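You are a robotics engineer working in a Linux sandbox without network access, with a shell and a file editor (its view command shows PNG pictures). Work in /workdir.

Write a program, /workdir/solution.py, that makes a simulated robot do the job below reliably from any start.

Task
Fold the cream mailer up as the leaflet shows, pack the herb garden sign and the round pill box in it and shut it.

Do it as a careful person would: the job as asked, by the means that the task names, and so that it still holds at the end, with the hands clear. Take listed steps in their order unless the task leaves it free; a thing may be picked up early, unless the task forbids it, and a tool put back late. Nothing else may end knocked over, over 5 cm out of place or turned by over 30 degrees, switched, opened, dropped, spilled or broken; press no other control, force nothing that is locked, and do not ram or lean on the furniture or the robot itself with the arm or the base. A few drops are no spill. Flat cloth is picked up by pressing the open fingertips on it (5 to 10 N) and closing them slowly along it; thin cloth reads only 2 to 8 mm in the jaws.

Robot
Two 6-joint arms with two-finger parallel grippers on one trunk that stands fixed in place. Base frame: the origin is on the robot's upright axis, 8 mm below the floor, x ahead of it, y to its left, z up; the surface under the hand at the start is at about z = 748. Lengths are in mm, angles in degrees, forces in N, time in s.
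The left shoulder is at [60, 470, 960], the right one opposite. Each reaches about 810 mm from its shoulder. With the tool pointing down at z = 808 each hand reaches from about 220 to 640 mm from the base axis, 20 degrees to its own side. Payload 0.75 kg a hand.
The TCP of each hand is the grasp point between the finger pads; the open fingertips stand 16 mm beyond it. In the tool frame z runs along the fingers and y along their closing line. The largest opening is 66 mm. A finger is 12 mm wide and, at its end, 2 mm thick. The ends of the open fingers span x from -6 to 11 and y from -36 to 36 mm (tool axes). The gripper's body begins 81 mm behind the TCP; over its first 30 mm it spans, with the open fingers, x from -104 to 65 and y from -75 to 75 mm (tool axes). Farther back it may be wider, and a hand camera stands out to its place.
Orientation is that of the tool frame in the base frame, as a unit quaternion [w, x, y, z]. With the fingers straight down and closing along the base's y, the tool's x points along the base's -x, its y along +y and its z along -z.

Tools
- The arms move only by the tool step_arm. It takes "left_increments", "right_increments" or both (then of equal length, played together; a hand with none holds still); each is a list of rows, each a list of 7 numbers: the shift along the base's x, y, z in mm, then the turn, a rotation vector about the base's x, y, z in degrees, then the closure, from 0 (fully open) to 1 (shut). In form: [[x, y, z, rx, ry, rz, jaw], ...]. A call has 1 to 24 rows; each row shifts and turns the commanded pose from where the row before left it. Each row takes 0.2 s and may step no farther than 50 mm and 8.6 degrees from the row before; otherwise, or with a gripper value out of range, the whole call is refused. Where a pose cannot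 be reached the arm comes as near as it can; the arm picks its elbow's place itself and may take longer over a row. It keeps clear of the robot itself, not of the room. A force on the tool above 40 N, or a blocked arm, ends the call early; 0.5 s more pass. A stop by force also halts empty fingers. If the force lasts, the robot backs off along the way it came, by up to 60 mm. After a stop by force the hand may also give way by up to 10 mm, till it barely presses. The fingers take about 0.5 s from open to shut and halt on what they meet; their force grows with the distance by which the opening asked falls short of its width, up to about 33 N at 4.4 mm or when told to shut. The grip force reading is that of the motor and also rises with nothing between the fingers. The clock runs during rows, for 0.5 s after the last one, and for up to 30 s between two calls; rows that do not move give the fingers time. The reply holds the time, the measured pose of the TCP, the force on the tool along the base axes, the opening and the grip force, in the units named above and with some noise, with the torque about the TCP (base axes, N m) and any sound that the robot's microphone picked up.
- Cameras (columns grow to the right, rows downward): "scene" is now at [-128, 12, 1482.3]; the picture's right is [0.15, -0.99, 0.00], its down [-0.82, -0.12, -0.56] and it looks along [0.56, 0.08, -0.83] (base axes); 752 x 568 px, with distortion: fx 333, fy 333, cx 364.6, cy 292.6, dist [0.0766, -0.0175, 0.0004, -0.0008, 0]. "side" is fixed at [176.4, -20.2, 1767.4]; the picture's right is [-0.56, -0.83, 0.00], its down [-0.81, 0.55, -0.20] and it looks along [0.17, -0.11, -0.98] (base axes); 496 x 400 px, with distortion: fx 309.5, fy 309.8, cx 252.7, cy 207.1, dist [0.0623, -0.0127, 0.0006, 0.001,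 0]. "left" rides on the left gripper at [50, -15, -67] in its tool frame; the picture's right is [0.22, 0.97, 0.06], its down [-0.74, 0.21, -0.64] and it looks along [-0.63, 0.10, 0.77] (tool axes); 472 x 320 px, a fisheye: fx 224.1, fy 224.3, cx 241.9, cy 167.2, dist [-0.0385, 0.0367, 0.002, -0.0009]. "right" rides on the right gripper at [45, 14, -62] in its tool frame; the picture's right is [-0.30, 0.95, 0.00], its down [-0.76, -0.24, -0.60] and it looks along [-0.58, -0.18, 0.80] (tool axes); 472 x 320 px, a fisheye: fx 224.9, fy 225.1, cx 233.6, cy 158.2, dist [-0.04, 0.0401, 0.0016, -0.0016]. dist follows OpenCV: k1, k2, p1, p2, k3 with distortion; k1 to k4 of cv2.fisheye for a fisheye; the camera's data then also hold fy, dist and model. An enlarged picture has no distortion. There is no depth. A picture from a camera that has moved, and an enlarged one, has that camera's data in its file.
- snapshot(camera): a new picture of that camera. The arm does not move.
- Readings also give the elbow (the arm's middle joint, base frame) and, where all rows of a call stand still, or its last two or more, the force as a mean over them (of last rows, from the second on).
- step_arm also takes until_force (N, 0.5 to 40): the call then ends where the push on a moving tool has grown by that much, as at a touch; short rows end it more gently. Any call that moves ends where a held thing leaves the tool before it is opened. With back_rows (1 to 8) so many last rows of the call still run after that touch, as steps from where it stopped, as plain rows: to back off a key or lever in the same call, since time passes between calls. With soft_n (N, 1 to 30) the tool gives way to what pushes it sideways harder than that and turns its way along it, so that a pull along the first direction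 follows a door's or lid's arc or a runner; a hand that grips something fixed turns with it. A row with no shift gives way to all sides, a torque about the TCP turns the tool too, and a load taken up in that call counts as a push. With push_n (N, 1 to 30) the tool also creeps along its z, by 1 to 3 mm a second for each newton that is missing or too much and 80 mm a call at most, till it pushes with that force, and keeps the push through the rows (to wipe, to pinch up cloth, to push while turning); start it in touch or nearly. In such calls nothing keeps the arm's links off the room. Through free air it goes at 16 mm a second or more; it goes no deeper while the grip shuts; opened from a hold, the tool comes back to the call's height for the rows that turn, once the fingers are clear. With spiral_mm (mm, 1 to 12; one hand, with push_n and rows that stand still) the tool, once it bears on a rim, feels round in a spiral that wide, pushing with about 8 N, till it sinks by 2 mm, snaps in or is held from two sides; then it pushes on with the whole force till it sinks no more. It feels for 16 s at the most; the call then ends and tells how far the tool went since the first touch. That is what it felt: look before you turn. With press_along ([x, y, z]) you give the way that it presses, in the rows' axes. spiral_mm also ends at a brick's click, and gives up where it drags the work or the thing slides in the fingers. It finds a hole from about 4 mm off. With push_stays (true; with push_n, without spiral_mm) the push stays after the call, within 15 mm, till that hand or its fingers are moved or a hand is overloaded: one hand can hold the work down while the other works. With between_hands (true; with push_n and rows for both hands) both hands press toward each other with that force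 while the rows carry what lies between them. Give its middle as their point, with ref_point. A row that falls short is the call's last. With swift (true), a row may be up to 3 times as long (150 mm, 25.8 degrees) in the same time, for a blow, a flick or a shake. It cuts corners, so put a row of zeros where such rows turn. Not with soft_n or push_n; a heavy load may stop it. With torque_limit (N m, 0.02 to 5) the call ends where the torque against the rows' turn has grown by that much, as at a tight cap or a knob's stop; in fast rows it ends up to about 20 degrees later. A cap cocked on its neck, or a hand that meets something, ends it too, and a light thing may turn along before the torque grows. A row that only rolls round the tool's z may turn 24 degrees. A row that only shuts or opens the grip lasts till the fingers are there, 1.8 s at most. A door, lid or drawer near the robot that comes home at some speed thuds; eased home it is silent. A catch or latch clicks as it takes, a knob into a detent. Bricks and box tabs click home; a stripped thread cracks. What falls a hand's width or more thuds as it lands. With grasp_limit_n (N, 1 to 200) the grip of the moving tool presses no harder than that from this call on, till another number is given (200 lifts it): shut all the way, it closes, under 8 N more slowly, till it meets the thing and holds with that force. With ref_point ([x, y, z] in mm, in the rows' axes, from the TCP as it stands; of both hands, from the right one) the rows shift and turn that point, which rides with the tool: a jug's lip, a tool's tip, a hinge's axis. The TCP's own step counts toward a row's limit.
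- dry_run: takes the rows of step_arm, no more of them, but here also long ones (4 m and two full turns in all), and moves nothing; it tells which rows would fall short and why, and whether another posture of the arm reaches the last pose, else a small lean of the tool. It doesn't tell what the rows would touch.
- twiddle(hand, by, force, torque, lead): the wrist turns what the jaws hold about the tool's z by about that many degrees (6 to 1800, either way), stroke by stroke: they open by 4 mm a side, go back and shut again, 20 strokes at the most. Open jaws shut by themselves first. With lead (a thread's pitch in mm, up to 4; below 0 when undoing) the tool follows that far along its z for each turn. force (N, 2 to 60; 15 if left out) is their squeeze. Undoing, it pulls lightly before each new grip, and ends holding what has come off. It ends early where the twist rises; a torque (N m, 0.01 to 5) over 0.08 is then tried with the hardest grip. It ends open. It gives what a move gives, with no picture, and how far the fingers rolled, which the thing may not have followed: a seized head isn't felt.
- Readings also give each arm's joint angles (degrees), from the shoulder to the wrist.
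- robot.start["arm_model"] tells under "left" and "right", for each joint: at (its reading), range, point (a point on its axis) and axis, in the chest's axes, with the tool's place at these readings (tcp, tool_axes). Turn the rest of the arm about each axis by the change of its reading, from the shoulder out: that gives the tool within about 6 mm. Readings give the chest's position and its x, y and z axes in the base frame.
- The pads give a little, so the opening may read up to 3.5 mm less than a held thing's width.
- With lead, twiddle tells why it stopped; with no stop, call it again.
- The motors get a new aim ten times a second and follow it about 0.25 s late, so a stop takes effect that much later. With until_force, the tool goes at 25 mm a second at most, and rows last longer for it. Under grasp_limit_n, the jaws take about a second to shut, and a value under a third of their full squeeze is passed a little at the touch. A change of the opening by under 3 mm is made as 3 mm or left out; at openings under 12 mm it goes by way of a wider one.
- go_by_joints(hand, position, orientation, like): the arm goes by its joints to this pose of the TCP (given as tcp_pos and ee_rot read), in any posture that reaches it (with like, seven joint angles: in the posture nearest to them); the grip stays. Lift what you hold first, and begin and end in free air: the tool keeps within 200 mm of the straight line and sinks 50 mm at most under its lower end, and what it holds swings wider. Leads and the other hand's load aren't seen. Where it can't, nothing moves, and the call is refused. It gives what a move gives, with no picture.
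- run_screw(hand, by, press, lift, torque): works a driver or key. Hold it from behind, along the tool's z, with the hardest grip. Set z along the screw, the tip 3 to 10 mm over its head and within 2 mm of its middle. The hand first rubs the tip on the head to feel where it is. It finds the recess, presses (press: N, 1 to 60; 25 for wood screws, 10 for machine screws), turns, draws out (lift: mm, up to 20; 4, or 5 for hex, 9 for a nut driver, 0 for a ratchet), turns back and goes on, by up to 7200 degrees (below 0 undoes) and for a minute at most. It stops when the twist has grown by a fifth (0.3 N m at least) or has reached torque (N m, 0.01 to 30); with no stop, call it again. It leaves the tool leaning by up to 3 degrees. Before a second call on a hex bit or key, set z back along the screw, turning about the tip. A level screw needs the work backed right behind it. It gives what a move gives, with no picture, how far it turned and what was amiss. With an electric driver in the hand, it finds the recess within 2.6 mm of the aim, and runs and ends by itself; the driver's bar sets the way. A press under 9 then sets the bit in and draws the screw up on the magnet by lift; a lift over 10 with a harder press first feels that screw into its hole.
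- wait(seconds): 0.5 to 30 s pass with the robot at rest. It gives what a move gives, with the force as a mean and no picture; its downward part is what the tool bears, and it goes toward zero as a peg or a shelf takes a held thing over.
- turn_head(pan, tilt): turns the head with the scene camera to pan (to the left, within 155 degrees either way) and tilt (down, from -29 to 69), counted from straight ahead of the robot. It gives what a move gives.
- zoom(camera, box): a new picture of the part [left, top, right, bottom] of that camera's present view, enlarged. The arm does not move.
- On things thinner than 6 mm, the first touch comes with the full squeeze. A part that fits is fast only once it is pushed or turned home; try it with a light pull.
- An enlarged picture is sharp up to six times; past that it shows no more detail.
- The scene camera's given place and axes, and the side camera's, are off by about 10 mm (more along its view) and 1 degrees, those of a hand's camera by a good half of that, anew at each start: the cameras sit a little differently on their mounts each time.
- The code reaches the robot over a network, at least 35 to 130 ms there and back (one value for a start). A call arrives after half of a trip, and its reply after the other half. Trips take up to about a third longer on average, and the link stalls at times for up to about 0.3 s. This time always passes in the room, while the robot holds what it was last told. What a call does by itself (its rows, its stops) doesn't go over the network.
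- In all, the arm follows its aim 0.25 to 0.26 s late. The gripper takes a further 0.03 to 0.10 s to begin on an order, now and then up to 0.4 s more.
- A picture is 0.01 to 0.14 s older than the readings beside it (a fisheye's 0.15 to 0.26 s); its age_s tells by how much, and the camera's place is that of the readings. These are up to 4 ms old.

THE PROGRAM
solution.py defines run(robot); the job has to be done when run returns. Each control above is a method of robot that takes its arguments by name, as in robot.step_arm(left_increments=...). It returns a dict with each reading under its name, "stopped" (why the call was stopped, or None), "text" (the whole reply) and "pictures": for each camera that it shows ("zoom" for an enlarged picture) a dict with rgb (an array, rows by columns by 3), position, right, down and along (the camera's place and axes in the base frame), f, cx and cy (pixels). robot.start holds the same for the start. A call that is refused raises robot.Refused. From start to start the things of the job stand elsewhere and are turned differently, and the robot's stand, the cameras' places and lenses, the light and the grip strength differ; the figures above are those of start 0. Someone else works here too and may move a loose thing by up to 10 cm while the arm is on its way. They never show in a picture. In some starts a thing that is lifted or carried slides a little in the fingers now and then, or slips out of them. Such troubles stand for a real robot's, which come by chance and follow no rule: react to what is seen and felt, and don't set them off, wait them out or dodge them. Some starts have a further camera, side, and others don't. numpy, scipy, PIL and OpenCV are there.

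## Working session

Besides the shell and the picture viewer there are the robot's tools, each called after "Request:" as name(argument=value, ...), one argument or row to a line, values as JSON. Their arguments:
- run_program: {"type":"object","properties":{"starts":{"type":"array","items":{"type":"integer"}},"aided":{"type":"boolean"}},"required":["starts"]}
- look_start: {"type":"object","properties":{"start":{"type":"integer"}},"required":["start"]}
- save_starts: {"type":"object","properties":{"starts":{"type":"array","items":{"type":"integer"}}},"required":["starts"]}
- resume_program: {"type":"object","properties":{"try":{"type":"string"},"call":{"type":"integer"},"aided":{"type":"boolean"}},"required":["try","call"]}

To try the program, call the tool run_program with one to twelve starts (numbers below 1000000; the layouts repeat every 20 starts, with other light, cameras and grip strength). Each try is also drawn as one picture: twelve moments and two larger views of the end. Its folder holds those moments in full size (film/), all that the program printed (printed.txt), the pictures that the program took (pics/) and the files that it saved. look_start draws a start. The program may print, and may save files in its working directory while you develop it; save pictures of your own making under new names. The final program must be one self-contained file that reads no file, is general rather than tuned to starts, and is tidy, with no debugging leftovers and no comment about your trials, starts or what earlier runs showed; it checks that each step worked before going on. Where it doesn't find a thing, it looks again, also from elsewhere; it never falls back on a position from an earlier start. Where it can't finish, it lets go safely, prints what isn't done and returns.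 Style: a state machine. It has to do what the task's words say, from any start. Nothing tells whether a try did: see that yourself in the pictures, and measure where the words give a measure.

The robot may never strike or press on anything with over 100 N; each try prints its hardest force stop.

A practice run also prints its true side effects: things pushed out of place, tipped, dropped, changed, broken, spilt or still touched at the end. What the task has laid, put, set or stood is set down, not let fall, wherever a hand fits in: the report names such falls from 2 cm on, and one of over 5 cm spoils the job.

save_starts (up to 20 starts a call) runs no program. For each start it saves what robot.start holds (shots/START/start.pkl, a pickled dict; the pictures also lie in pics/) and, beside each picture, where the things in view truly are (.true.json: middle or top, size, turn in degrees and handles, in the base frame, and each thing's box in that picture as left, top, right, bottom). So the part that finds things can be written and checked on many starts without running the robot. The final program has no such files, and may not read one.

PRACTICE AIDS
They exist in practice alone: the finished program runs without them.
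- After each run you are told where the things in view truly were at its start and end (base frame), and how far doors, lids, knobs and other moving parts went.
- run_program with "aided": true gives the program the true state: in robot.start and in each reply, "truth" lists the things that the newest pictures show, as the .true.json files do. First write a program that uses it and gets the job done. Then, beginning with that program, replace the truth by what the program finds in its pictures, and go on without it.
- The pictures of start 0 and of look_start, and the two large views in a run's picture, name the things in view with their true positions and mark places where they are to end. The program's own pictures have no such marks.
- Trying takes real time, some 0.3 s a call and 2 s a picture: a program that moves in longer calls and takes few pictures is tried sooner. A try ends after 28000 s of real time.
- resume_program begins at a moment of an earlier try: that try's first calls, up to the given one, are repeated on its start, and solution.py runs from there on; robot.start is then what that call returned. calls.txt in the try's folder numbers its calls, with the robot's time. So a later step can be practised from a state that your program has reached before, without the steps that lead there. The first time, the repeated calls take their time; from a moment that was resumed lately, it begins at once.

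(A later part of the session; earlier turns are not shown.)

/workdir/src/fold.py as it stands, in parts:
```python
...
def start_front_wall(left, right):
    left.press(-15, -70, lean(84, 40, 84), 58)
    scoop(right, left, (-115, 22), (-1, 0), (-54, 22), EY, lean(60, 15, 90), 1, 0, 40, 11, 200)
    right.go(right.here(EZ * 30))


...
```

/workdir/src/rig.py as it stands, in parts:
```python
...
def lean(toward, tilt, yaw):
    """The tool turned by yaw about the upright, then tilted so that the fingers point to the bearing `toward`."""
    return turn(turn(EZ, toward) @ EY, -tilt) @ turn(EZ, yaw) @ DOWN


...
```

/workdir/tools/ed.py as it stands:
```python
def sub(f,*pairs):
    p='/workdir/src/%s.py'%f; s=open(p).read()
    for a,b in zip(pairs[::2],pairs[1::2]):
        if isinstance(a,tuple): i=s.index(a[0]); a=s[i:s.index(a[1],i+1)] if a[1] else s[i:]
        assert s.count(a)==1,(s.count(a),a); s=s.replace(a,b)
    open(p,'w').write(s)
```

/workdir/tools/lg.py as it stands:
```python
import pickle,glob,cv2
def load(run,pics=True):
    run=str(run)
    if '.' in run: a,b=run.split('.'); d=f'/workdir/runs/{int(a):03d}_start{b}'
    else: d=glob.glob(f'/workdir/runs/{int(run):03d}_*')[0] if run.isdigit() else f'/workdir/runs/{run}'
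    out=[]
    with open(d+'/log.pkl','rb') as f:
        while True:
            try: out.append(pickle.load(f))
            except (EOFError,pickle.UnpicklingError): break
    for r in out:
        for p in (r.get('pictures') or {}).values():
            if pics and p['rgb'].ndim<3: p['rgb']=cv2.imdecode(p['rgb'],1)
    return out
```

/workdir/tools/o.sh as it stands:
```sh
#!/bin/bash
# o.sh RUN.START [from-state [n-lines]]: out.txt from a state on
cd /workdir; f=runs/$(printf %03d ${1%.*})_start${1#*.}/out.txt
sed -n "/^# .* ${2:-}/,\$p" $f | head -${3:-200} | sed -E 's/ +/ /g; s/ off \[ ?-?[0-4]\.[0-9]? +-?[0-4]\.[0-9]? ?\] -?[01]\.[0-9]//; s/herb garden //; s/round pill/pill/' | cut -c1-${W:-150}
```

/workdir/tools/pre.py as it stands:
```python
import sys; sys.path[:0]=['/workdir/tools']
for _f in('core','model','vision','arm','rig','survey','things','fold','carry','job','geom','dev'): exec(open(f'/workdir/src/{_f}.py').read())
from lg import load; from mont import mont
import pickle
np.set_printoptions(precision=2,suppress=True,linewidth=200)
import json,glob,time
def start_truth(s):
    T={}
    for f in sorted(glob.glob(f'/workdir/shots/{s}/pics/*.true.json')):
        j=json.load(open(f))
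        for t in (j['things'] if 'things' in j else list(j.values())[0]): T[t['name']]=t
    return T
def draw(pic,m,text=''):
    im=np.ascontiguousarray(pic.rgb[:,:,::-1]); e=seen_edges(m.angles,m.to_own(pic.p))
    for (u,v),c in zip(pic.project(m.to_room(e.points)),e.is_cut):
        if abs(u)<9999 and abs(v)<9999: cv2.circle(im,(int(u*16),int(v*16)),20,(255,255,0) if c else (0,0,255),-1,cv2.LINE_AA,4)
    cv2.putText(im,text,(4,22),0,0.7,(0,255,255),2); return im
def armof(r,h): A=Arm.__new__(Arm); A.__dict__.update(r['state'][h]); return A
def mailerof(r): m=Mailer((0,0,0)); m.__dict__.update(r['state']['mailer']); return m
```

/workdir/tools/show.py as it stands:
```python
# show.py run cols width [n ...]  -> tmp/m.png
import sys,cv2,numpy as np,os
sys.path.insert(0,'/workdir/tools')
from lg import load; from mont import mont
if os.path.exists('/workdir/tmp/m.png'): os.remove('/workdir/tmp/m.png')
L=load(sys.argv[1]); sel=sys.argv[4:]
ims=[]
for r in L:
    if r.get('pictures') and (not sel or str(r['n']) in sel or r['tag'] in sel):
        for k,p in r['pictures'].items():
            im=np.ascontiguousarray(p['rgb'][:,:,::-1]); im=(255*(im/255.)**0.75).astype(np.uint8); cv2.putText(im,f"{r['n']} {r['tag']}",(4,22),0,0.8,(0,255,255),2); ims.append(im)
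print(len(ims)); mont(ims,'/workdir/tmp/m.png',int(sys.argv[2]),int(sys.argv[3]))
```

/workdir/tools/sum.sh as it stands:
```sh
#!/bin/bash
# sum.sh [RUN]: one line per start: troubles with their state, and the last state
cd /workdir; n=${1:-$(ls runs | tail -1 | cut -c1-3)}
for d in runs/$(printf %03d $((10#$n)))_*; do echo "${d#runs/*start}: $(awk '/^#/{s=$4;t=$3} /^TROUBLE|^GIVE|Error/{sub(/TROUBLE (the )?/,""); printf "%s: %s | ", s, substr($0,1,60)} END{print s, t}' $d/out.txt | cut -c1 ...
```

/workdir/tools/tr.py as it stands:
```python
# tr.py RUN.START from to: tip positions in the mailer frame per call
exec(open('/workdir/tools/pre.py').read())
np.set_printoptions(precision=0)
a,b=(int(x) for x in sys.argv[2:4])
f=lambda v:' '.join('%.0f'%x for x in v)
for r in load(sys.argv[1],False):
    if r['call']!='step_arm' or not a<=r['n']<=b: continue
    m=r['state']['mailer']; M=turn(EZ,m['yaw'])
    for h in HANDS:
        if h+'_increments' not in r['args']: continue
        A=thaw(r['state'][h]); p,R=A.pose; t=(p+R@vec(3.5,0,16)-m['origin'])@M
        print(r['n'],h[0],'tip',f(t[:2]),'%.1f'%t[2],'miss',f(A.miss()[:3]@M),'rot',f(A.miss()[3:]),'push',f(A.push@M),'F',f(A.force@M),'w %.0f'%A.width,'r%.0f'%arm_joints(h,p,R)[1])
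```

View /workdir/tmp/m.png

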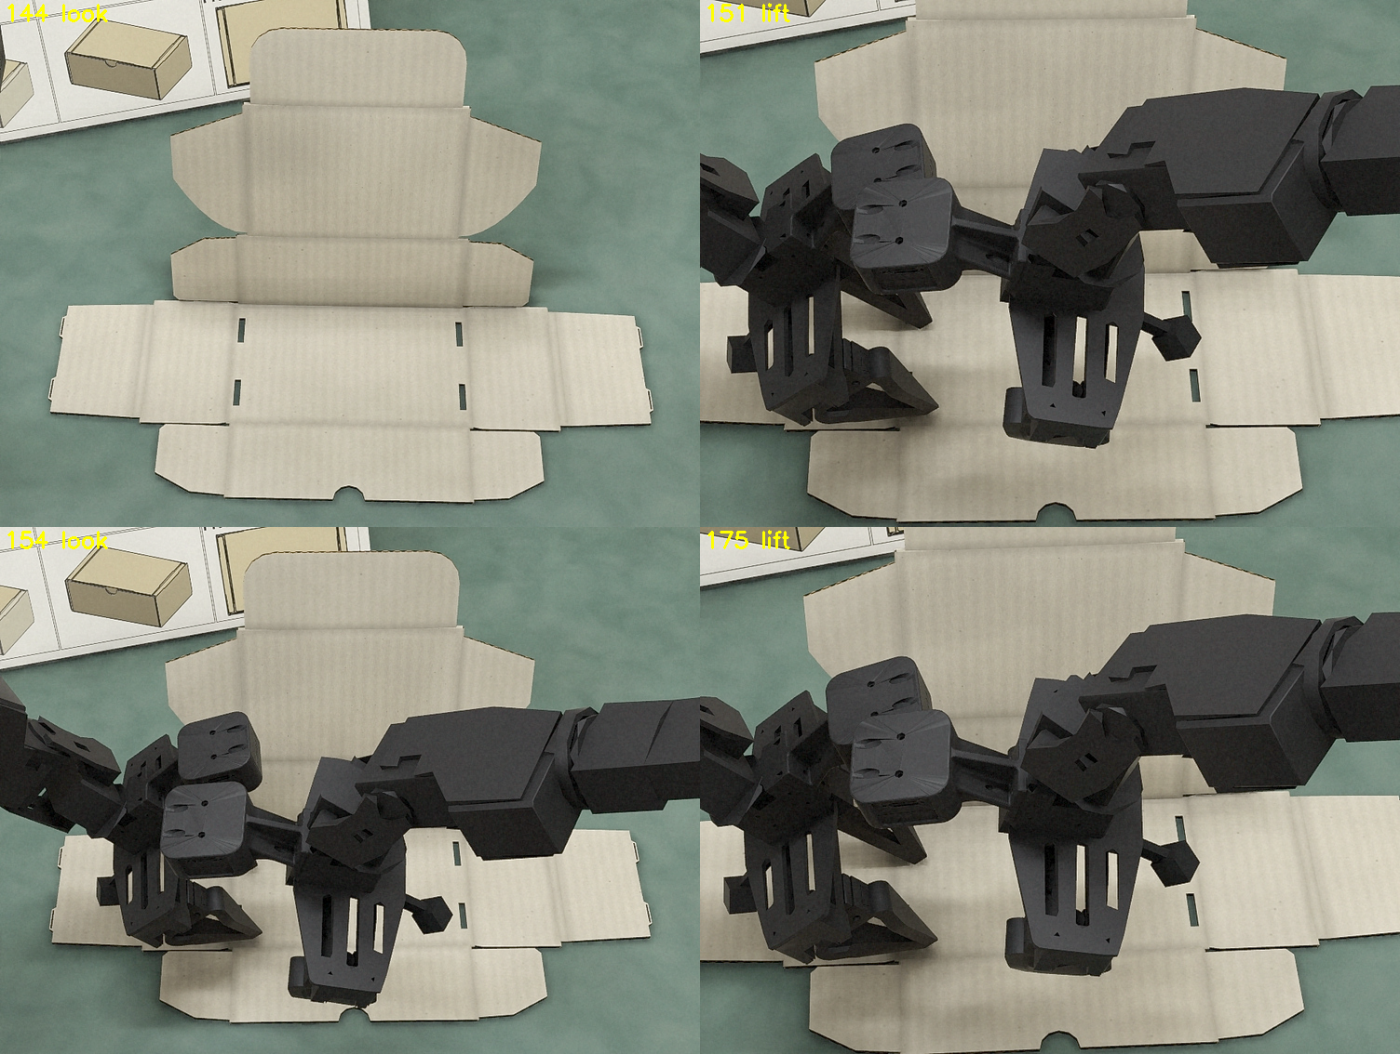

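```bash
cd /workdir && for a in "2 130 133" "3 143 146" "7 141 144" "8 138 141" "19 127 130"; do set -- $a; echo "== $1"; python3 tools/tr.py 59.$1 $2 $3 | grep " r tip" | tail -3; done; grep -h "lift" runs/059_start*/out.txt | cut -c1-120; grep -h "calibrated" runs/059_start*/out.txt | sed 's/.*\] \[/[/'; cat exp/x1.py | head -30; cat tools/mk.py
```

```text
== 2
131 r tip -93 25 7.3 miss -11 3 2 rot -0 0 -1 push 0 0 -2 F -6 -6 6 w 66 r483
132 r tip -82 22 6.7 miss 1 1 1 rot -0 0 -0 push 11 0 -2 F -14 -7 7 w 66 r485
133 r tip -71 21 39.5 miss -3 -0 -5 rot -1 1 -0 push 11 -0 -5 F -14 -4 2 w 66 r493
== 3
144 r tip -90 22 5.2 miss -8 1 -0 rot -1 0 -0 push 0 0 -2 F -7 -10 10 w 66 r485
145 r tip -81 23 5.6 miss 2 1 0 rot -0 0 0 push 11 -0 -2 F -16 -7 8 w 66 r488
146 r tip -71 21 34.5 miss -3 -0 -10 rot -1 1 0 push 11 0 -5 F -13 -1 -0 w 66 r496
== 7
142 r tip -89 21 4.6 miss -7 -1 -1 rot -0 1 -0 push 0 0 -2 F -6 -10 10 w 66 r479
143 r tip -82 22 4.4 miss 0 1 -1 rot -0 0 0 push 11 0 -2 F -15 -11 10 w 66 r482
144 r tip -73 22 35.5 miss -5 1 -9 rot -0 1 -0 push 11 -0 -5 F -13 -3 1 w 66 r487
== 8
139 r tip -92 21 5.0 miss -9 0 -0 rot -1 1 -1 push 0 0 -2 F -8 -14 13 w 66 r478
140 r tip -81 21 5.4 miss 2 -1 0 rot -1 0 0 push 11 0 -2 F -14 -9 8 w 66 r480
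141 r tip -74 20 31.5 miss -6 -1 -13 rot -1 1 -0 push 11 -0 -5 F -13 -3 -1 w 66 r487
== 19
128 r tip -91 23 5.3 miss -9 2 0 rot -1 0 -1 push 0 0 -2 F -6 -9 10 w 66 r479
129 r tip -81 22 5.4 miss 1 1 0 rot -0 -0 0 push 11 -0 -2 F -14 -7 6 w 66 r481
130 r tip -71 20 35.9 miss -2 -1 -9 rot -1 0 -0 push 11 0 -5 F -13 -1 -0 w 66 r485
   == 94 lift off [ 7.4 -2.2] -0.4 back=42 lid=14 Rwing=8
   == 151 lift off [11.2 -4.1] 2.2 back=71
   == 175 lift off [10.6 -4.6] 1.8 
   == 199 lift off [10.8 -4.6] 1.9 
   == 231 lift off [ 8.1 -5. ] 0.4 
   == 82 lift off [-0.2  0.5] -0.3 Rwing=9 back=42 lid=14
   == 131 lift off [3.3 0.8] 1.3 back=72 front=30
   == 202 lift off [-0.7  0.9] 0.6 Rinner=51 Rtop=8
   == 262 lift off [0.1 0.8] 0.1 Ltop=19 Louter=6 Linner=44 Rinner=91 Rtop=89
   == 85 lift off [-0.5  0.4] 0.4 Rwing=8 back=42 lid=13
   == 134 lift off [0.5 0.5] 0.7 back=72 front=33
   == 206 lift off [-0.1  0.8] 0.5 Rinner=59 Rtop=7
   == 267 lift off [-1.3  0.4] 0.2 Rinner=91 Rtop=89 Ltop=16 Linner=51
   == 90 lift off [-4.3 -1.2] -0.2 back=41 lid=14 Rwing=8
   == 147 lift off [-1.  -0.9] 1.7 front=30 back=72
   == 218 lift off [-4.1 -0. ] -0.3 Rinner=54 Rtop=4
   == 278 lift off [-4.  -0.1] -0.5 Linner=45 Ltop=18 Louter=5
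   == 96 lift off [-4.8 -1.6] -0.0 Rwing=9 back=42 lid=14
   == 145 lift off [-3.8 -0.4] 0.8 back=72 front=31
   == 216 lift off [-5.5  1. ] 0.7 Rinner=62 Rtop=6
   == 277 lift off [-4.8  0.5] -0.7 Louter=4 Ltop=19 Linner=47
   == 85 lift off [-1.4 -2.1] 0.5 back=42 lid=14 Rwing=9
   == 142 lift off [ 0.3 -2.4] 0.7 back=70 front=26
   == 213 lift off [-0.5 -0.3] 0.2 Rtop=6 Rinner=53
   == 273 lift off [-1.5 -0.7] -0.0 Ltop=16 Louter=2 Linner=52 Rtop=82 Rinner=98
[332.5 145.3 731.6] -2.66
[ 261.2 -113.2  729.9] -3.87
[335.2 -67.1 735.7] 0.85
[378.5  67.  740.7] 12.28
[ 236.1 -102.3  735.6] -0.13
[332.6  90.3 736.9] 11.97
def xp(self):
    rig,m=self.rig,self.mailer
    for way,gap,F,y in (((100,35,90),0,10,-150),((100,35,90),0,10,-120),((100,20,90),0,10,-120),((100,3,90),0,10,-120),((100,35,90),40,10,-120),((100,35,90),0,22,-120),((90,20,0),0,10,-120),((0,20,90),0,10,-120),((150,25,90),0,10,-120)):
        out=[]
        for dx in (-22,22):
            if dx>0 and m.origin[0]>335: continue
            R=lean(*way); z=CARD+5*abs(R[2,0]); o=m.origin.copy(); yaw=m.yaw; f=F if dx<0 else 5
            try:
                rig.move({h.name:[h.at((0,y,z+d),R,gap) for d in (40,10)] for h in self.hands},free=True)
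                rig.move({h.name:[h.at((0,y,z),R,gap,force=-EZ*f)] for h in self.hands},4)
                t0=[h.tip() for h in self.hands]
                rig.move({h.name:[h.at((dx,y,z),R,gap,force=vec(np.sign(dx)*2,0,-f))] for h in self.hands},6)
                d=[(h.tip()-t)[0] for h,t in zip(self.hands,t0)]; FF=[h.arm.force[[0,2]].round() for h in self.hands]
            except Trouble as e: d=FF=[0,0]; out.append('STOP')
            rig.move({h.name:[h.here(),h.here((0,-10,30)),h.here((0,-80,70))] for h in self.hands})
            track(self.eyes.view(np.vstack(m.corners()),30),m,(),40)
            out.append('tips %.0f %.0f card %.0f yaw %.0f F %s %s'%(*d,(m.origin-o)@m.axes[:,0],m.yaw-yaw,*FF))
        say(way,gap,F,' | '.join(out))
Job.back_wall=xp
# mk.py first stop tries [run [call]]  -> solution.py running states first.. until `stop` (resuming from that run's mark)
import sys,pickle,base64,zlib,os
sys.path.insert(0,'/workdir/tools'); from lg import load
s=''.join(open('/workdir/src/'+f+'.py').read() for f in('core','model','vision','arm','rig','survey','things','fold','carry','job','geom','dev'))
s+='\nFIRST,LAST,TRIES=%r,%r,%s\n'%tuple(sys.argv[1:4])
if len(sys.argv)>4:
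    L=load(sys.argv[4],False)
    st=([r for r in L if r['n']==int(sys.argv[5])][-1] if len(sys.argv)>5 else [r for r in L if r['call']=='mark' and r['tag']==sys.argv[1]][0])['state']; print('resume call',st['n'])
    s+='\nimport base64,zlib\nSTATE=pickle.loads(zlib.decompress(base64.b64decode(%r)))\n'%base64.b64encode(zlib.compress(pickle.dumps(st)))
else: s+='\nSTATE=None\n'
if os.environ.get('X'): s+=open(os.environ['X']).read()
compile(s,'solution.py','exec'); open('/workdir/solution.py','w').write(s)
```

```bash
cd /workdir && python3 - <<'E'
exec(open('tools/ed.py').read())
sub('fold','EY, lean(60, 15, 90), 1, 0, 40, 11, 200)','EY, lean(60, 15, 100), 1, 0, 40, 11, 200)')
E
python3 tools/pv.py ears 14 2>&1 | tail -8; python3 tools/mk.py front_wall end 4 59.14 143
```

```text
START 14
   aside [ 295. -395.  732.] 180.2692430782356
   ?? slide 31 | 8 r:Rwing(2,rail,7)
   ?? slide 33 | 9 r:Rbear(0,tip+,8) r:Rwing(0,d405,8)
   ?? scoop 54 | 9 hands(9,d405/rail,8)
   ?? scoop 56 | 7 hands(8,d405/rail,0)
resume call 143
```

Request:
resume_program(
  try="runs/059_start14",
  call=143,
  aided=true,
)

```text
start 14: the program ran to its end; ended at 582 s after 262 calls; force stops 0; side effects: none; picture: runs/060_start14/film.png
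truly, at the start (base frame, mm): cream mailer middle [339.0, 142.0, 734.0], turned -93.0 degrees; herb garden sign middle [334.0, -219.0, 740.0], turned -175.0 degrees; cream mailer inside top [343.0, 142.0, 735.0], turned -93.0 degrees; round pill box middle [245.0, 439.0, 741.0], turned 33.0 degrees; cream mailer left inner wall middle [348.0, 328.0, 734.0], turned to 0.0 degrees (shut 90.0, open 0.0); cream mailer left wall top middle [347.0, 295.0, 734.0], turned to 0.0 degrees (shut 90.0, open 0.0); cream mailer left outer wall middle [345.0, 261.0, 734.0], turned to -0.0 degrees (shut 90.0, open 0.0); cream mailer right inner wall middle [330.0, -43.0, 734.0], turned to 0.0 degrees (shut 90.0, open 0.0); cream mailer right wall top middle [332.0, -10.0, 734.0], turned to 0.0 degrees (shut 90.0, open 0.0); cream mailer right outer wall middle [333.0, 24.0, 734.0], turned to -0.0 degrees (shut 90.0, open 0.0); cream mailer left back ear middle [427.0, 247.0, 734.0], turned to 0.0 degrees (shut 90.0, open 0.0); cream mailer right front ear middle [251.0, 38.0, 734.0], turned to -0.0 degrees (shut 90.0, open 0.0); cream mailer left front ear middle [261.0, 255.0, 734.0], turned to -0.0 degrees (shut 90.0, open 0.0); cream mailer right back ear middle [417.0, 30.0, 734.0], turned to 0.0 degrees (shut 90.0, open 0.0); cream mailer left lid wing middle [512.0, 234.0, 734.0], turned to 0.0 degrees (shut 90.0, open 0.0); cream mailer front wall middle [255.0, 147.0, 734.0], turned to 0.0 degrees (shut 90.0, open 0.0)
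truly, at the end (base frame, mm): cream mailer middle [413.0, -26.0, 734.0], turned -89.0 degrees; herb garden sign middle [298.0, -413.0, 740.0], turned -175.0 degrees; cream mailer inside top [417.0, -26.0, 735.0], turned -89.0 degrees; round pill box middle [245.0, 439.0, 741.0], turned 33.0 degrees; cream mailer right wall top middle [415.0, -154.0, 783.0], turned to 43.1 degrees (shut 90.0, open 0.0); cream mailer left inner wall middle [409.0, 160.0, 735.0], turned to 0.2 degrees (shut 90.0, open 0.0); cream mailer right inner wall middle [415.0, -126.0, 798.0], turned to 65.4 degrees (shut 90.0, open 0.0); cream mailer left wall top middle [410.0, 127.0, 735.0], turned to 0.1 degrees (shut 90.0, open 0.0); cream mailer left lid wing middle [495.0, 75.0, 844.0], turned to 0.0 degrees (shut 90.0, open 0.0); cream mailer right lid wing middle [498.0, -123.0, 844.0], turned to 0.9 degrees (shut 90.0, open 0.0); cream mailer right outer wall middle [415.0, -134.0, 757.0], turned to 48.6 degrees (shut 90.0, open 0.0); cream mailer left front ear middle [371.0, 62.0, 769.0], turned to 82.5 degrees (shut 90.0, open 0.0); cream mailer left outer wall middle [410.0, 93.0, 734.0], turned to 0.8 degrees (shut 90.0, open 0.0); cream mailer right front ear middle [375.0, -114.0, 769.0], turned to 82.9 degrees (shut 90.0, open 0.0); cream mailer left back ear middle [449.0, 62.0, 768.0], turned to 85.5 degrees (shut 90.0, open 0.0); cream mailer right back ear middle [453.0, -112.0, 768.0], turned to 85.4 degrees (shut 90.0, open 0.0)
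truly, parts that move: cream mailer left inner wall turns from 90 (shut) to 0 (open) degrees: 0 at the start, 0 to 3.1 on the way, 0.2 at the end; cream mailer left wall top turns from 90 (shut) to 0 (open) degrees: 0 at the start, -0.3 to 1.9 on the way, 0.1 at the end; cream mailer left outer wall turns from 90 (shut) to 0 (open) degrees: -0 at the start, -6.6 to 3.5 on the way, 0.8 at the end; cream mailer right inner wall turns from 90 (shut) to 0 (open) degrees: 0 at the start, 0 to 111.2 on the way, 65.4 at the end; cream mailer right wall top turns from 90 (shut) to 0 (open) degrees: 0 at the start, -0.2 to 78.7 on the way, 43.1 at the end; cream mailer right outer wall turns from 90 (shut) to 0 (open) degrees: -0 at the start, -0 to 93.2 on the way, 48.6 at the end; cream mailer left back ear turns from 90 (shut) to 0 (open) degrees: 0 at the start, -9.6 to 167.3 on the way, 85.5 at the end; cream mailer right front ear turns from 90 (shut) to 0 (open) degrees: -0 at the start, -5.3 to 162.5 on the way, 82.9 at the end
```

```bash
cd /workdir; tools/sum.sh; ls runs | tail -1; tools/o.sh 60.14 front_wall 16; cat src/vision.py
```

```text
14: right_side: right side wall's tabs have not clicked home | right_side: right side wall's tabs have not clicked home | right_side: right side wall's tabs have not clicked home | right_side: right side wall's tabs have not clicked home | right_side: GIVE UP | right_side t=528
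060_start14
# 143 t=0 front_wall
 look 144 0.68 [393. -24.5] -2 off [ 6.2 -4.2] 0.2 front=3
 look 148 0.68 [392.9 -24.6] -2 off [ 6.2 -4.2] 0.2 
 look 149 0.68 [392.9 -24.5] -2 off [ 6.3 -4.3] 0.2 front=3
 == 156 lift off [11.3 -4.1] 2.2 front=33 back=71
 look 159 0.43 [399.2 -24.5] -0 off [ 5.9 -4.5] 0.1 front=9/11
 == 165 edge off [11.9 -4.5] 1.1 TILT 2 Linner=3 Ltop=2 Louter=-7 front=73
 == 167 over off [11.9 -5.5] 1.1 Linner=0 Ltop=-0 Louter=0 front=131
 == 169 press off [11.9 -5.5] 1.1 Rfear=-5 Lfear=-5 front=141
 look 173 0.70 [405. -25.2] 2 off [ 5.9 -5. ] -0.5 front=72
# 173 t=258 ears
 look 177 0.72 [405. -25.2] 2 off [ 5.9 -5. ] -0.6 
 look 178 0.70 [405. -25.1] 2 off [ 5.8 -5. ] -0.6 Rfear=-1 Rbear=4/-1
 look 181 0.62 [405.3 -25.4] 2 off [ 5.5 -4.7] -0.6 
 == 184 back ear off [ 5.5 -4.7] -0.6 Rbear=90
 == 186 back ear off [ 5.5 -4.7] -0.6 Rbear=167 back=66


# ----------------------------------------------------------------------------
# Seeing. A model's edges are projected into a picture and moved till they lie
# on the picture's edges.
# ----------------------------------------------------------------------------


def blur(layer, sigma):
    return cv2.GaussianBlur(layer, (0, 0), max(sigma, 0.3))


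def disc(diameter):
    return cv2.getStructuringElement(cv2.MORPH_ELLIPSE, (int(diameter) | 1,) * 2)


class Picture(Camera):
    """The layer `warm` is high on card and low on the table and the robot."""

    def __init__(self, pic):
        super().__init__(pic)
        self.red, self.green, self.blue = cv2.split(np.log(blur(self.rgb.astype(np.float32), 0.7) + 10))
        self.warm = (self.red - 0.75 * self.green) / 0.15
        self.blurred = {}

    def scale(self, point):
        """Pixels to a millimetre."""
        return self.f[0] / np.linalg.norm(point - self.p)

    def shows(self, pixels):
        height, width = self.warm.shape
        return (pixels[..., 0] > 2) & (pixels[..., 0] < width - 3) & (pixels[..., 1] > 2) & (pixels[..., 1] < height - 3)

    def sample(self, layer, pixels):
        grid = np.clip(pixels, -9, 9999).astype(np.float32).reshape(1, -1, 2)
        return np.hstack([cv2.remap(layer, grid[:, i:i + 30000], None, cv2.INTER_LINEAR, borderMode=cv2.BORDER_REPLICATE)
                          for i in range(0, grid.shape[1], 30000)]).reshape(pixels.shape[:-1])

    def layers(self, scale, slack):
        """`warm` and the dark lines of the card's cut edges, both spread by `slack` mm."""
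        if slack not in self.blurred:
            cut = blur(cv2.morphologyEx(self.blue, cv2.MORPH_BLACKHAT, disc(6 * scale + 2)), scale) / 0.3
            self.blurred[slack] = (blur(self.warm, slack * scale / 2),
                                   blur(cv2.dilate(cut, disc(slack * scale)), slack * scale / 2))
        return self.blurred[slack]

    def support(self, edges, points, outward, slack):
        """How well edges at these points agree with the picture, to within `slack` mm."""
        warm, cut = self.layers(self.scale(points.reshape(-1, 3).mean(0)), slack)
        inner, outer = self.project(points - outward * slack), self.project(points + outward * slack)
        strength = np.where(edges.is_cut, self.sample(cut, (inner + outer) / 2), self.sample(warm, inner) - self.sample(warm, outer))
        return ((np.tanh(np.maximum(strength, -0.3)) - 0.4) * edges.weights * self.shows(outer)).sum(-1)

    def edge_offsets(self, layers, is_line, pixels, normals, reach):
        """How far along its normal each point has a step down in the first layer, or a line in the second."""
        offsets = np.arange(-np.ceil(reach) - 2, np.ceil(reach) + 2.1, 0.5)
        along = pixels[:, None] + normals[:, None] * offsets[:, None]
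        level, line = (self.sample(layer, along) for layer in layers)
        strength = np.where(is_line[:, None], line[:, 3:-3], level[:, :-6] - level[:, 6:])
        offsets = offsets[3:-3]
        best = 1 + np.argmax((strength * (1 - 0.3 * (offsets / offsets[-1]) ** 2))[:, 1:-1], 1)
        a, b, c = (strength[np.arange(len(best)), best + i] for i in (-1, 0, 1))
        found = (b > 0.4) & (b >= np.maximum(a, c) * 0.97) & self.shows(pixels)
        return found, offsets[best] + 0.25 * np.clip((a - c) / np.minimum(a - 2 * b + c, -1e-6), -2, 2)

    def fit(self, layers, is_line, pixels_of, normals, spread, reaches):
        """The parameters (each within about its `spread` of zero) that put a model's edge pixels on the picture's edges."""
        normals = normals / (np.linalg.norm(normals, axis=1, keepdims=True) + 1e-9)
        x, prior = np.zeros(len(spread) + 1), 1 / np.r_[spread, 0.3] ** 2
        for reach in reaches:
            pixels = pixels_of(x[:-1])
            found, offsets = self.edge_offsets(layers, is_line, pixels + normals * (x[-1] * ~is_line)[:, None], normals, reach)
            J = np.column_stack([((pixels_of(x[:-1] + nudge) - pixels) * normals).sum(1) * 10
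                                 for nudge in np.eye(len(spread)) / 10] + [~is_line])
            step = np.zeros_like(x)
            for width in np.geomspace(reach / 2, max(0.4, reach / 8), 6):
                weights = found / (1 + ((offsets - J @ step) / width) ** 2) ** 2 / (3 * width) ** 2
                step = np.linalg.solve(J.T @ (J * weights[:, None]) + np.diag(prior), J.T @ (weights * offsets) - prior * x)
            x += step
        return x[:-1], found & (abs(offsets - J @ step) < 1.2), self.shows(pixels)

    def settle(self, layer, points, outward, millimetres, degrees, reach):
        """Shift and turn the camera, by about so much at most, till these edge points lie on steps of the layer."""
        def pixels_of(x):
            return self.lens((points - self.p - x[:3]) @ from_rotvec(x[3:]) @ self.R)

        x, found, _ = self.fit((layer, layer), np.zeros(len(points), bool), pixels_of, self.project(points + outward) - self.project(points),
                               np.repeat([millimetres, degrees], 3), np.geomspace(reach, 2, 6))
        self.p, self.R = self.p + x[:3], from_rotvec(x[3:]) @ self.R
        return found.sum()


def thinned(edges, count):
    return Edges(*(part[::max(1, len(part) // count)] for part in edges))


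def search_mailer(picture, mailer, span, turns, slack, ignored=()):
    """Try the mailer at all places within `span` mm and `turns` degrees, and put it at the best."""
    edges = thinned(seen_edges(mailer.angles, mailer.to_own(picture.p), ignored), 110)
    way = np.arange(-span, span + 0.1, slack)
    shifts = np.array([(x, y, 0) for x in way for y in way])
    yaws = mailer.yaw + np.linspace(-turns, turns, 2 * int(turns / slack * 2.5) + 1)
    scores = np.array([picture.support(edges, mailer.origin + edges.points @ turn(EZ, -yaw) + shifts[:, None],
                                       edges.outward @ turn(EZ, -yaw), slack) for yaw in yaws])
    i, j = np.unravel_index(np.argmax(scores), scores.shape)
    mailer.origin, mailer.yaw = mailer.origin + shifts[j], wrap(yaws[i])


def search_crease(picture, mailer, name, absent=()):
    eye = mailer.to_own(picture.p)

    def score(angle):
        edges = seen_edges({**mailer.angles, name: angle}, eye, absent=absent)
        return picture.support(edges, mailer.to_room(edges.points), edges.outward @ mailer.axes.T, 3)

    step = 1.5 if name in ("back", "lid") else 3
    mailer.angles[name] = max(np.arange(0, 94 if PANELS[name][0] == "floor" or name == "lid" else 121, step), key=score)


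def fit_mailer(picture, mailer, creases=(), ignored=()):
    """Refine the mailer's place and these creases. Tells which share of its edges is found."""
    scale = picture.scale(mailer.origin)
    edges = seen_edges(mailer.angles, mailer.to_own(picture.p), ignored)

    def changed(x):
        angles = {**mailer.angles, **{name: mailer.angles[name] + a for name, a in zip(creases, x[3:])}}
        return mailer.origin + (x[0], x[1], 0), mailer.yaw + x[2], angles

    def pixels_of(x):
        origin, yaw, angles = changed(x)
        R, t = frames(angles)
        return picture.project(origin + (np.einsum("nij,nj->ni", R[edges.panels], edges.flat) + t[edges.panels]) @ turn(EZ, -yaw))

    normals = picture.project(mailer.to_room(edges.points + edges.outward)) - picture.project(mailer.to_room(edges.points))
    x, found, shown = picture.fit(picture.layers(scale, 0), edges.is_cut, pixels_of, normals,
                                  [10, 10, 5] + [3] * len(creases), np.maximum(2, vec(7, 4, 2.5, 1.5) * scale))
    mailer.origin, mailer.yaw, angles = changed(x)
    mailer.angles.update(angles)
    return found.sum() / max(shown.sum(), len(shown) / 2)


def fit_camera(picture, mailer):
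    """Correct the camera's place by what it sees of the flat blank. Tells how many edge points were found."""
    edges = seen_edges(mailer.angles, mailer.to_own(picture.p))
    edges = Edges(*(part[~edges.is_cut] for part in edges))
    points, outward = mailer.to_room(edges.points * (1, 1, 0) + EZ * CARD), edges.outward @ mailer.axes.T
    p, R, fits = picture.p, picture.R, []

    def score(turned):
        picture.p, picture.R = p, turned
        return picture.support(edges, points, outward, 8)

    for doubt in (0, 3, 9):
        way = np.arange(-doubt, doubt + 0.1, 1.5)
        picture.R = max([R @ from_rotvec((a, b, 0)) for a in way for b in way], key=score)
        found = picture.settle(np.exp(picture.blue) / 50, points, outward, 2 + 2 * doubt, 1 + doubt / 3, 6 + 2 * doubt)
        fits.append((found, picture.p, picture.R))
    found, picture.p, picture.R = max(fits, key=lambda fit: fit[0])
    return found


def fit_fingers(picture):
    """Correct a hand camera's place, given in the tool's frame, by the outline of the open fingertips."""
    sides = (((-4.8, 32.7, -4.5), (-1.3, 32.7, 15.5)), ((-1.3, 32.7, 15.5), (7.4, 32.7, 15.5)), ((7.4, 36.7, 15.5), (13, 42, -4.5)))
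    points, outward = [], []
    for s in (1, -1):
        for a, b in np.array(sides) * (1, s, 1):
            points += list(np.linspace(a, b, 9)[1:-1])
            outward += [s * unit(np.cross(b - a, a - picture.p))] * 7
    return picture.settle(-np.exp(picture.green) / 50, np.array(points), np.array(outward), 5, 0.8, 12)


def track(picture, mailer, changed, span):
    """Follow the mailer after these creases were worked on. Tells which share of its edges is found."""
    moved = hanging_on(changed)
    if span > 20:
        search_mailer(picture, mailer, span, 40, 10, moved)
    stayed = fit_mailer(picture, mailer, (), moved), mailer.origin, mailer.yaw
    search_mailer(picture, mailer, 18, 7, 3, moved)
    if fit_mailer(picture, mailer, (), moved) < stayed[0]:
        mailer.origin, mailer.yaw = stayed[1:]
    for index, name in enumerate(changed):
        search_crease(picture, mailer, name, hanging_on(changed[index + 1:]))
    creases = [name for name, angle in mailer.angles.items() if name in moved or angle and name in ("back", "lid")]
    fit_mailer(picture, mailer, creases)
    return fit_mailer(picture, mailer, creases)
```

```bash
cd /workdir; tools/o.sh 60.14 right_side 75 | cut -c1-150
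```

```text
# 215 t=321 right_side
 look 219 0.64 [406.1 -25. ] 2 off [ 5.8 -4.1] -0.6 
 look 222 0.48 [406. -25.1] 2 off [ 5.9 -4.1] -0.7 Router=-0 Rinner=0
 == 227 lift off [ 6.9 -4.2] 0.3 Rinner=32 Rtop=21 Router=13
 look 229 0.46 [406.3 -24.8] 2 off [ 6.5 -4.4] 0.2 Router=1 Rinner=18/12
 231 r miss [ 7.4 -8.6 0.9] F [ -6. -11.6 8.6] w 0.0
 == 232 under off [ 7.6 -2.4] 0.2 Rinner=15 Rtop=10 Router=47
 == 234 raise off [ 8.6 -1.4] 1.2 Rinner=13 Rtop=7 Router=93 Rfear=98 Rbear=97
 look 236 0.50 [409.1 -21.7] 3 off [ 5.7 -4.6] -0.3 Router=43 Rinner=23/13
 == 240 clamp off [ 5.7 -4.6] -0.3 Rinner=8 Rtop=2 Router=70
 == 242 crease off [ 5.7 -4.6] -0.3 Rinner=23 Rtop=78 Router=5
 look 245 0.46 [409.1 -21.6] 3 off [ 5.6 -4.7] -0.3 Router=31 Rtop=29/39
 look 248 0.68 [409.1 -21.7] 3 off [ 5.7 -4.7] -0.2 front=66 back=66/64
 == 252 ears off [ 5.7 -4.7] -0.2 Lbear=87 Lfear=85 front=85 back=82
 look 253 0.63 [409.1 -21.6] 3 off [ 5.6 -4.7] -0.2 front=84 back=83
 == 256 raise off [ 5.6 -4.7] -0.2 Rinner=21 Rtop=70 Router=85 Rfear=89 Rbear=88 lid=-1
 == 258 over off [ 5.6 -4.7] -0.2 Rinner=26 Rtop=74 Router=91 Rfear=96 Rbear=93
 == 260 low off [ 5.6 -4.7] -0.2 Rinner=74 Rtop=79 Rfear=90
 == 262 pinch off [ 5.7 -3.7] -0.2 TILT 1 Rinner=111 Rtop=69 Lbear=90 Lfear=88 Rbear=90
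 == 264 press 
 == 268 ridge Rinner=73 Rtop=46 Router=50 Rfear=83
 . 268 []
 look 273 0.60 [408.7 -20.7] 2 off [ 5.1 -5.5] -0.3 Router=45/48 Rtop=104/43 Rinner=-1/61
TROUBLE the right side wall's tabs have not clicked home
 == 274 trouble off [ 5.1 -5.5] -0.3 front=74 back=75
# 281 t=421 right_side
 look 282 0.56 [408.5 -20.7] 2 off [ 5.2 -5.6] -0.3 Router=45/48 Rtop=104/43 Rinner=-1/61
 look 286 0.59 [408.2 -20.7] 2 off [ 5.6 -5.5] -0.3 Rtop=104/43 Rinner=-1/61
 look 287 0.66 [408.6 -20.8] 2 off [ 5.1 -5.4] -0.4 front=72 back=77 Rtop=104/43 Rinner=-1/61
 == 291 ears off [ 5.1 -5.4] -0.4 Rfear=85 front=89 back=88
 look 292 0.64 [408.1 -21.4] 2 off [ 5.7 -4.9] -0.5 front=88 back=89
 == 295 raise off [ 5.7 -4.9] -0.5 Rinner=68 Rtop=48 Router=57
 == 297 over off [ 5.7 -4.9] -0.5 Rinner=61 Rtop=44 Router=90 Rfear=90 Rbear=90
 == 299 low off [ 5.7 -4.9] -0.5 Rinner=91 Rtop=64 Router=88
 == 301 pinch off [ 5.7 -4.9] -0.5 TILT 1 Rinner=111 Rtop=69 Router=90 Lbear=87 Lfear=85
 == 303 press off [ 5.7 -4.9] -0.5 
 == 307 ridge off [ 5.7 -4.9] -0.5 Rinner=77 Rtop=44 Router=48 Rfear=85 Rbear=86
 . 307 []
 look 312 0.37 [407.5 -21.3] 2 off [ 6.4 -4.9] 0.1 Router=44/48 Rtop=106/43 Rinner=0/64
 look 313 0.41 [408. -21.] 2 off [ 5.8 -5.2] 0.1 Router=44/48 Rtop=83/43 Rinner=20/64
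TROUBLE the right side wall's tabs have not clicked home
 == 314 trouble off [ 5.8 -5.2] 0.1 front=74 back=75
# 321 t=475 right_side
 look 322 0.38 [407.7 -21.2] 2 off [ 6.1 -5. ] 0.0 Router=44/48 Rtop=106/43 Rinner=0/64
 look 323 0.41 [408. -21.1] 2 off [ 5.8 -5.1] 0.0 Router=44/48 Rtop=89/43 Rinner=19/64
 look 327 0.38 [407.7 -21.3] 2 off [ 6.1 -4.9] -0.0 Rtop=89/43 Rinner=19/64
 look 328 0.43 [408.1 -21.2] 2 off [ 5.7 -5. ] -0.0 Rtop=89/43 Rinner=19/64
 look 329 0.68 [408. -21.5] 2 off [ 5.9 -4.7] 0.1 front=72 back=77 Rtop=89/43 Rinner=19/64
 == 333 ears Lbear=90 Lfear=84 front=87 back=91
 look 334 0.62 [407.2 -21.8] 2 off [ 5.7 -4.4] -0.0 front=87 back=91
 == 337 raise off [ 5.7 -4.4] -0.0 Rinner=71 Rtop=48 Router=56
 == 339 over off [ 5.7 -4.4] -0.0 Rinner=64 Rtop=43 Router=90 Rfear=90 Rbear=90
 == 341 low off [ 5.7 -4.4] -0.0 Rinner=93 Rtop=62 Router=88
 == 343 pinch off [ 5.7 -4.4] -0.0 TILT 1 Rinner=110 Rtop=71 Router=90 Lbear=91 Lfear=86
 == 345 press off [ 5.7 -4.4] -0.0 
 == 349 ridge off [ 5.7 -4.4] -1.0 Rinner=75 Rtop=46 Router=50 Lbear=90 Rfear=85 Rbear=87
 . 349 []
 look 354 0.35 [407.1 -21.2] 2 off [ 5.8 -5. ] -0.6 Router=46/49 Rtop=107/43 Rinner=-1/65
 look 355 0.41 [407.4 -21.1] 2 off [ 5.4 -5.1] -0.7 Router=46/49 Rtop=104/43 Rinner=2/65
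TROUBLE the right side wall's tabs have not clicked home
 == 356 trouble off [ 5.4 -5.1] -0.7 front=74 back=75
# 363 t=528 right_side
 look 364 0.38 [407.1 -21.3] 2 off [ 5.8 -4.9] -0.6 Router=46/49 Rtop=90/43 Rinner=18/65
 look 365 0.42 [407.3 -20.8] 1 off [ 5.6 -5.4] -0.2 Router=48 Rtop=44 Rinner=63/65
 look 369 0.37 [406.7 -20.8] 1 off [ 6.2 -5.4] -0.4 
 look 370 0.41 [407.1 -20.8] 1 off [ 5.8 -5.3] -0.2 
 look 371 0.63 [406.8 -21.1] 1 off [ 6.1 -5. ] -0.4 front=73 back=77
 == 375 ears off [ 6.1 -5. ] -0.4 Rfear=88 front=92 back=87
 look 376 0.64 [406.3 -21.4] 1 off [ 6.6 -4.8] -0.5 front=91 back=88
 == 379 raise off [ 6.6 -4.8] -0.5 Rinner=70 Rtop=47 Router=57
 == 381 over off [ 6.6 -4.8] -0.5 Rinner=65 Rtop=43 Router=90 Rfear=90 Rbear=90
 == 383 low off [ 6.6 -4.8] -0.5 Rinner=94 Rtop=61 Router=88
 == 385 pinch off [ 6.6 -3.8] -0.5 TILT 1 Rinner=111 Rtop=69 Router=90 Lbear=88 Lfear=86
 == 387 press off [ 6.6 -4.8] -0.5 
 == 391 ridge off [ 6.6 -4.8] -0.5 Rinner=75 Rtop=46 Router=49 Rfear=88 Rbear=86
```

```bash
cd /workdir && for s in 2 3 7 8 19; do echo "= $s"; tools/o.sh 59.$s right_side 40 | grep -E "== .* (ears|over|low|pinch|press|ridge|crease)|click" | head -7| sed -E 's/off \[[^]]*\]//' | cut -c1-120; done
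```

```text
= 2
 == 221 crease Rtop=97 Router=2
 == 232 ears Lbear=93 back=86 front=85 lid=-0
 == 238 over Rbear=90 Rtop=69 Router=90 Rfear=90
 == 240 low Rinner=58 Rtop=96
 == 242 pinch TILT 1 Rinner=110 Rtop=70 Lbear=95 Lfear=86
 == 244 press Rinner=108 Rtop=72
 !! 247 press_ridge ['heard: click, click']
= 3
 == 233 crease Rtop=92 Router=5
 == 243 ears Lbear=91 front=88 back=87 Lfear=85
 == 249 over Rfear=90 Rtop=70 Router=90 Rbear=90
 == 251 low Rinner=54 Rtop=99
 == 253 pinch TILT 1 Rinner=106 Rtop=74 Lbear=94 Lfear=88
 == 255 press  -0.5 Rinner=104 Rtop=76 Lbear=92 Lfear=86
 !! 258 press_ridge ['heard: click, click']
= 7
 == 231 crease Rtop=93 Router=4
 == 242 ears  0.3 Lbear=89 back=86 Lfear=85 lid=-1 front=86
 == 248 over  0.3 Rbear=90 Rtop=65 Router=90 Rfear=90
 == 250 low  0.3 Rinner=55 Rtop=98
 == 252 pinch  0.3 TILT 1 Lbear=91 Rinner=109 Rtop=71 Lfear=87
 == 254 press  0.3 Rinner=108 Rtop=72
 !! 257 press_ridge ['heard: click, click']
= 8
 == 228 crease Router=4 Rtop=92
 == 238 ears back=82 front=87
 == 244 over Rfear=90 Router=90 Rtop=70 Rbear=90
 == 246 low Rtop=82 Rinner=74
 == 248 pinch TILT 1 Lbear=89 Lfear=88 Rtop=70 Rinner=110
 == 250 press Rtop=75 Rinner=105
 == 254 ridge Rtop=80 Rinner=100
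= 19
 == 217 crease Rinner=33 Rtop=70 Router=5
 == 227 ears back=83 lid=1 front=88
 == 233 over Rbear=90 Rtop=63 Router=90 Rfear=90
 == 235 low Rinner=68 Rtop=87
 == 237 pinch TILT 1 Rinner=109 Lbear=87 Rtop=71 Lfear=86
 == 239 press 
 !! 242 press_ridge ['heard: click, click']
```

```bash
cd /workdir && for a in "60.14 237 243" "59.19 212 218" "59.2 216 222" "59.3 228 234" "59.8 223 229"; do set -- $a; echo "== $1"; python3 tools/tr.py $1 $2 $3 | grep " r tip" | sed -n 2,4p; done; grep -h -E "== .* (crease|clamp) .*L(top|outer)" runs/059_start*/out.txt | sed -E 's/off \[[^]]*\]//'; python3 tools/tr.py 60.14 254 266;  python3 tools/tr.py 59.2 234 246 | tail -6; python3 tools/show.py 60.14 2 700 240 242 262 264
```

```text
== 60.14
238 r tip -13 -115 57.5 miss 2 -1 1 rot 0 -0 0 push 0 0 0 F -1 -2 -1 w 14 r419
239 r tip -13 -110 59.7 miss 2 -2 0 rot -0 -0 -0 push 0 0 0 F -3 -4 2 w 2 r423
241 r tip -14 -150 9.0 miss 1 -1 1 rot 0 -0 1 push -0 -0 -2 F -3 -4 7 w 3 r459
== 59.19
213 r tip -14 -116 55.4 miss 1 -2 -1 rot -0 0 0 push 0 0 0 F -1 -2 -1 w 14 r403
214 r tip -14 -108 58.8 miss 1 -1 -1 rot -0 0 0 push 0 0 0 F -4 -4 3 w 2 r408
216 r tip -14 -149 7.8 miss 1 -0 -0 rot 0 -0 0 push 0 -0 -2 F -4 -3 6 w 4 r449
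== 59.2
217 r tip -15 -114 55.1 miss -0 -0 -2 rot -0 0 0 push 0 0 0 F -1 -3 1 w 14 r409
218 r tip -15 -106 58.3 miss 0 1 -1 rot -0 0 0 push 0 0 0 F -4 -4 2 w 2 r415
220 r tip -15 -147 6.2 miss 0 2 -2 rot -0 -0 1 push -0 -0 -2 F -3 -3 4 w 2 r456
== 59.3
229 r tip -15 -114 55.9 miss -0 -0 -1 rot -0 0 0 push 0 0 0 F -2 -4 1 w 14 r420
230 r tip -15 -108 58.4 miss 0 -1 -1 rot -0 0 0 push 0 0 0 F -3 -4 0 w 2 r424
232 r tip -15 -149 9.5 miss 0 0 1 rot 0 -0 1 push -0 -0 -2 F -1 -2 4 w 2 r462
== 59.8
224 r tip -14 -114 56.8 miss 1 -0 0 rot 0 -0 0 push 0 0 0 F -2 -3 1 w 14 r418
225 r tip -14 -109 59.2 miss 1 -2 -0 rot 0 -0 0 push 0 0 0 F -3 -4 2 w 2 r421
227 r tip -14 -149 8.3 miss 1 -1 0 rot 0 -0 1 push -0 -0 -2 F -3 -3 5 w 2 r458
   == 275 clamp  0.4 Ltop=4 Louter=70 Linner=8 Lbear=87 Lfear=87
   == 277 crease  0.4 Ltop=86 Louter=6 Linner=15 Lbear=85 Lfear=84
   == 280 clamp  0.3 Louter=70 Linner=8 Lfear=87
   == 282 crease  0.3 Ltop=89 Louter=5 Linner=10 Lfear=83
   == 291 clamp  -0.3 Linner=8 Lbear=88 Louter=68 Lfear=87
   == 293 crease  -0.3 Linner=16 Ltop=85 Louter=5 Lfear=83
   == 290 clamp  -0.2 Lbear=87 Louter=69 Ltop=4 Linner=8 Lfear=87
   == 292 crease  -0.2 Louter=5 Ltop=85 Linner=16 Lfear=83
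   == 286 clamp  0.4 Lbear=87 Ltop=1 Louter=71 Linner=9 Lfear=87
   == 288 crease  0.4 Lbear=85 Ltop=69 Louter=6 Linner=33 Lfear=83
254 r tip -8 -210 67.1 miss -0 -1 -1 rot -0 -0 0 push 0 0 0 F 1 0 1 w 66 r374
255 r tip -6 -98 59.3 miss 2 3 4 rot 1 0 -0 push 0 1 0 F -2 -3 2 w 66 r410
257 r tip -6 -69 57.0 miss 2 -0 1 rot 0 -0 0 push 0 2 -1 F -4 -8 5 w 42 r445
259 r tip -2 -73 19.5 miss 1 -0 2 rot -0 0 0 push 0 0 0 F -1 -0 4 w 34 r473
261 r tip -2 -84 21.7 miss 1 2 -1 rot 0 0 -0 push 0 0 0 F 3 5 -4 w 8 r464
263 r tip -2 -85 18.4 miss 1 1 2 rot 0 0 0 push 0 0 -10 F -5 -3 14 w 8 r463
265 r tip -8 -83 78.9 miss -0 2 -1 rot 0 0 -0 push 0 0 0 F -0 -1 -3 w 26 r464
266 r tip -2 -83 76.4 miss 2 1 0 rot -0 0 0 push 0 0 0 F -0 -0 1 w 4 r441
237 r tip -6 -68 56.7 miss 2 1 1 rot 0 0 0 push 0 2 -1 F -1 -3 1 w 42 r441
239 r tip -3 -72 17.1 miss -0 1 0 rot 0 -0 -0 push 0 0 0 F -1 1 3 w 34 r469
241 r tip -2 -83 21.7 miss 1 3 -1 rot 0 0 -0 push 0 0 0 F 5 7 -4 w 8 r460
243 r tip -2 -84 17.6 miss 1 2 2 rot 1 0 -0 push 0 0 -10 F -4 -2 16 w 8 r459
245 r tip -7 -85 78.1 miss 1 1 -2 rot -0 -0 0 push 0 0 0 F -0 -0 -2 w 26 r462
246 r tip -2 -81 75.9 miss 2 3 -0 rot 0 -0 0 push 0 0 0 F 0 0 1 w 5 r439
4
```

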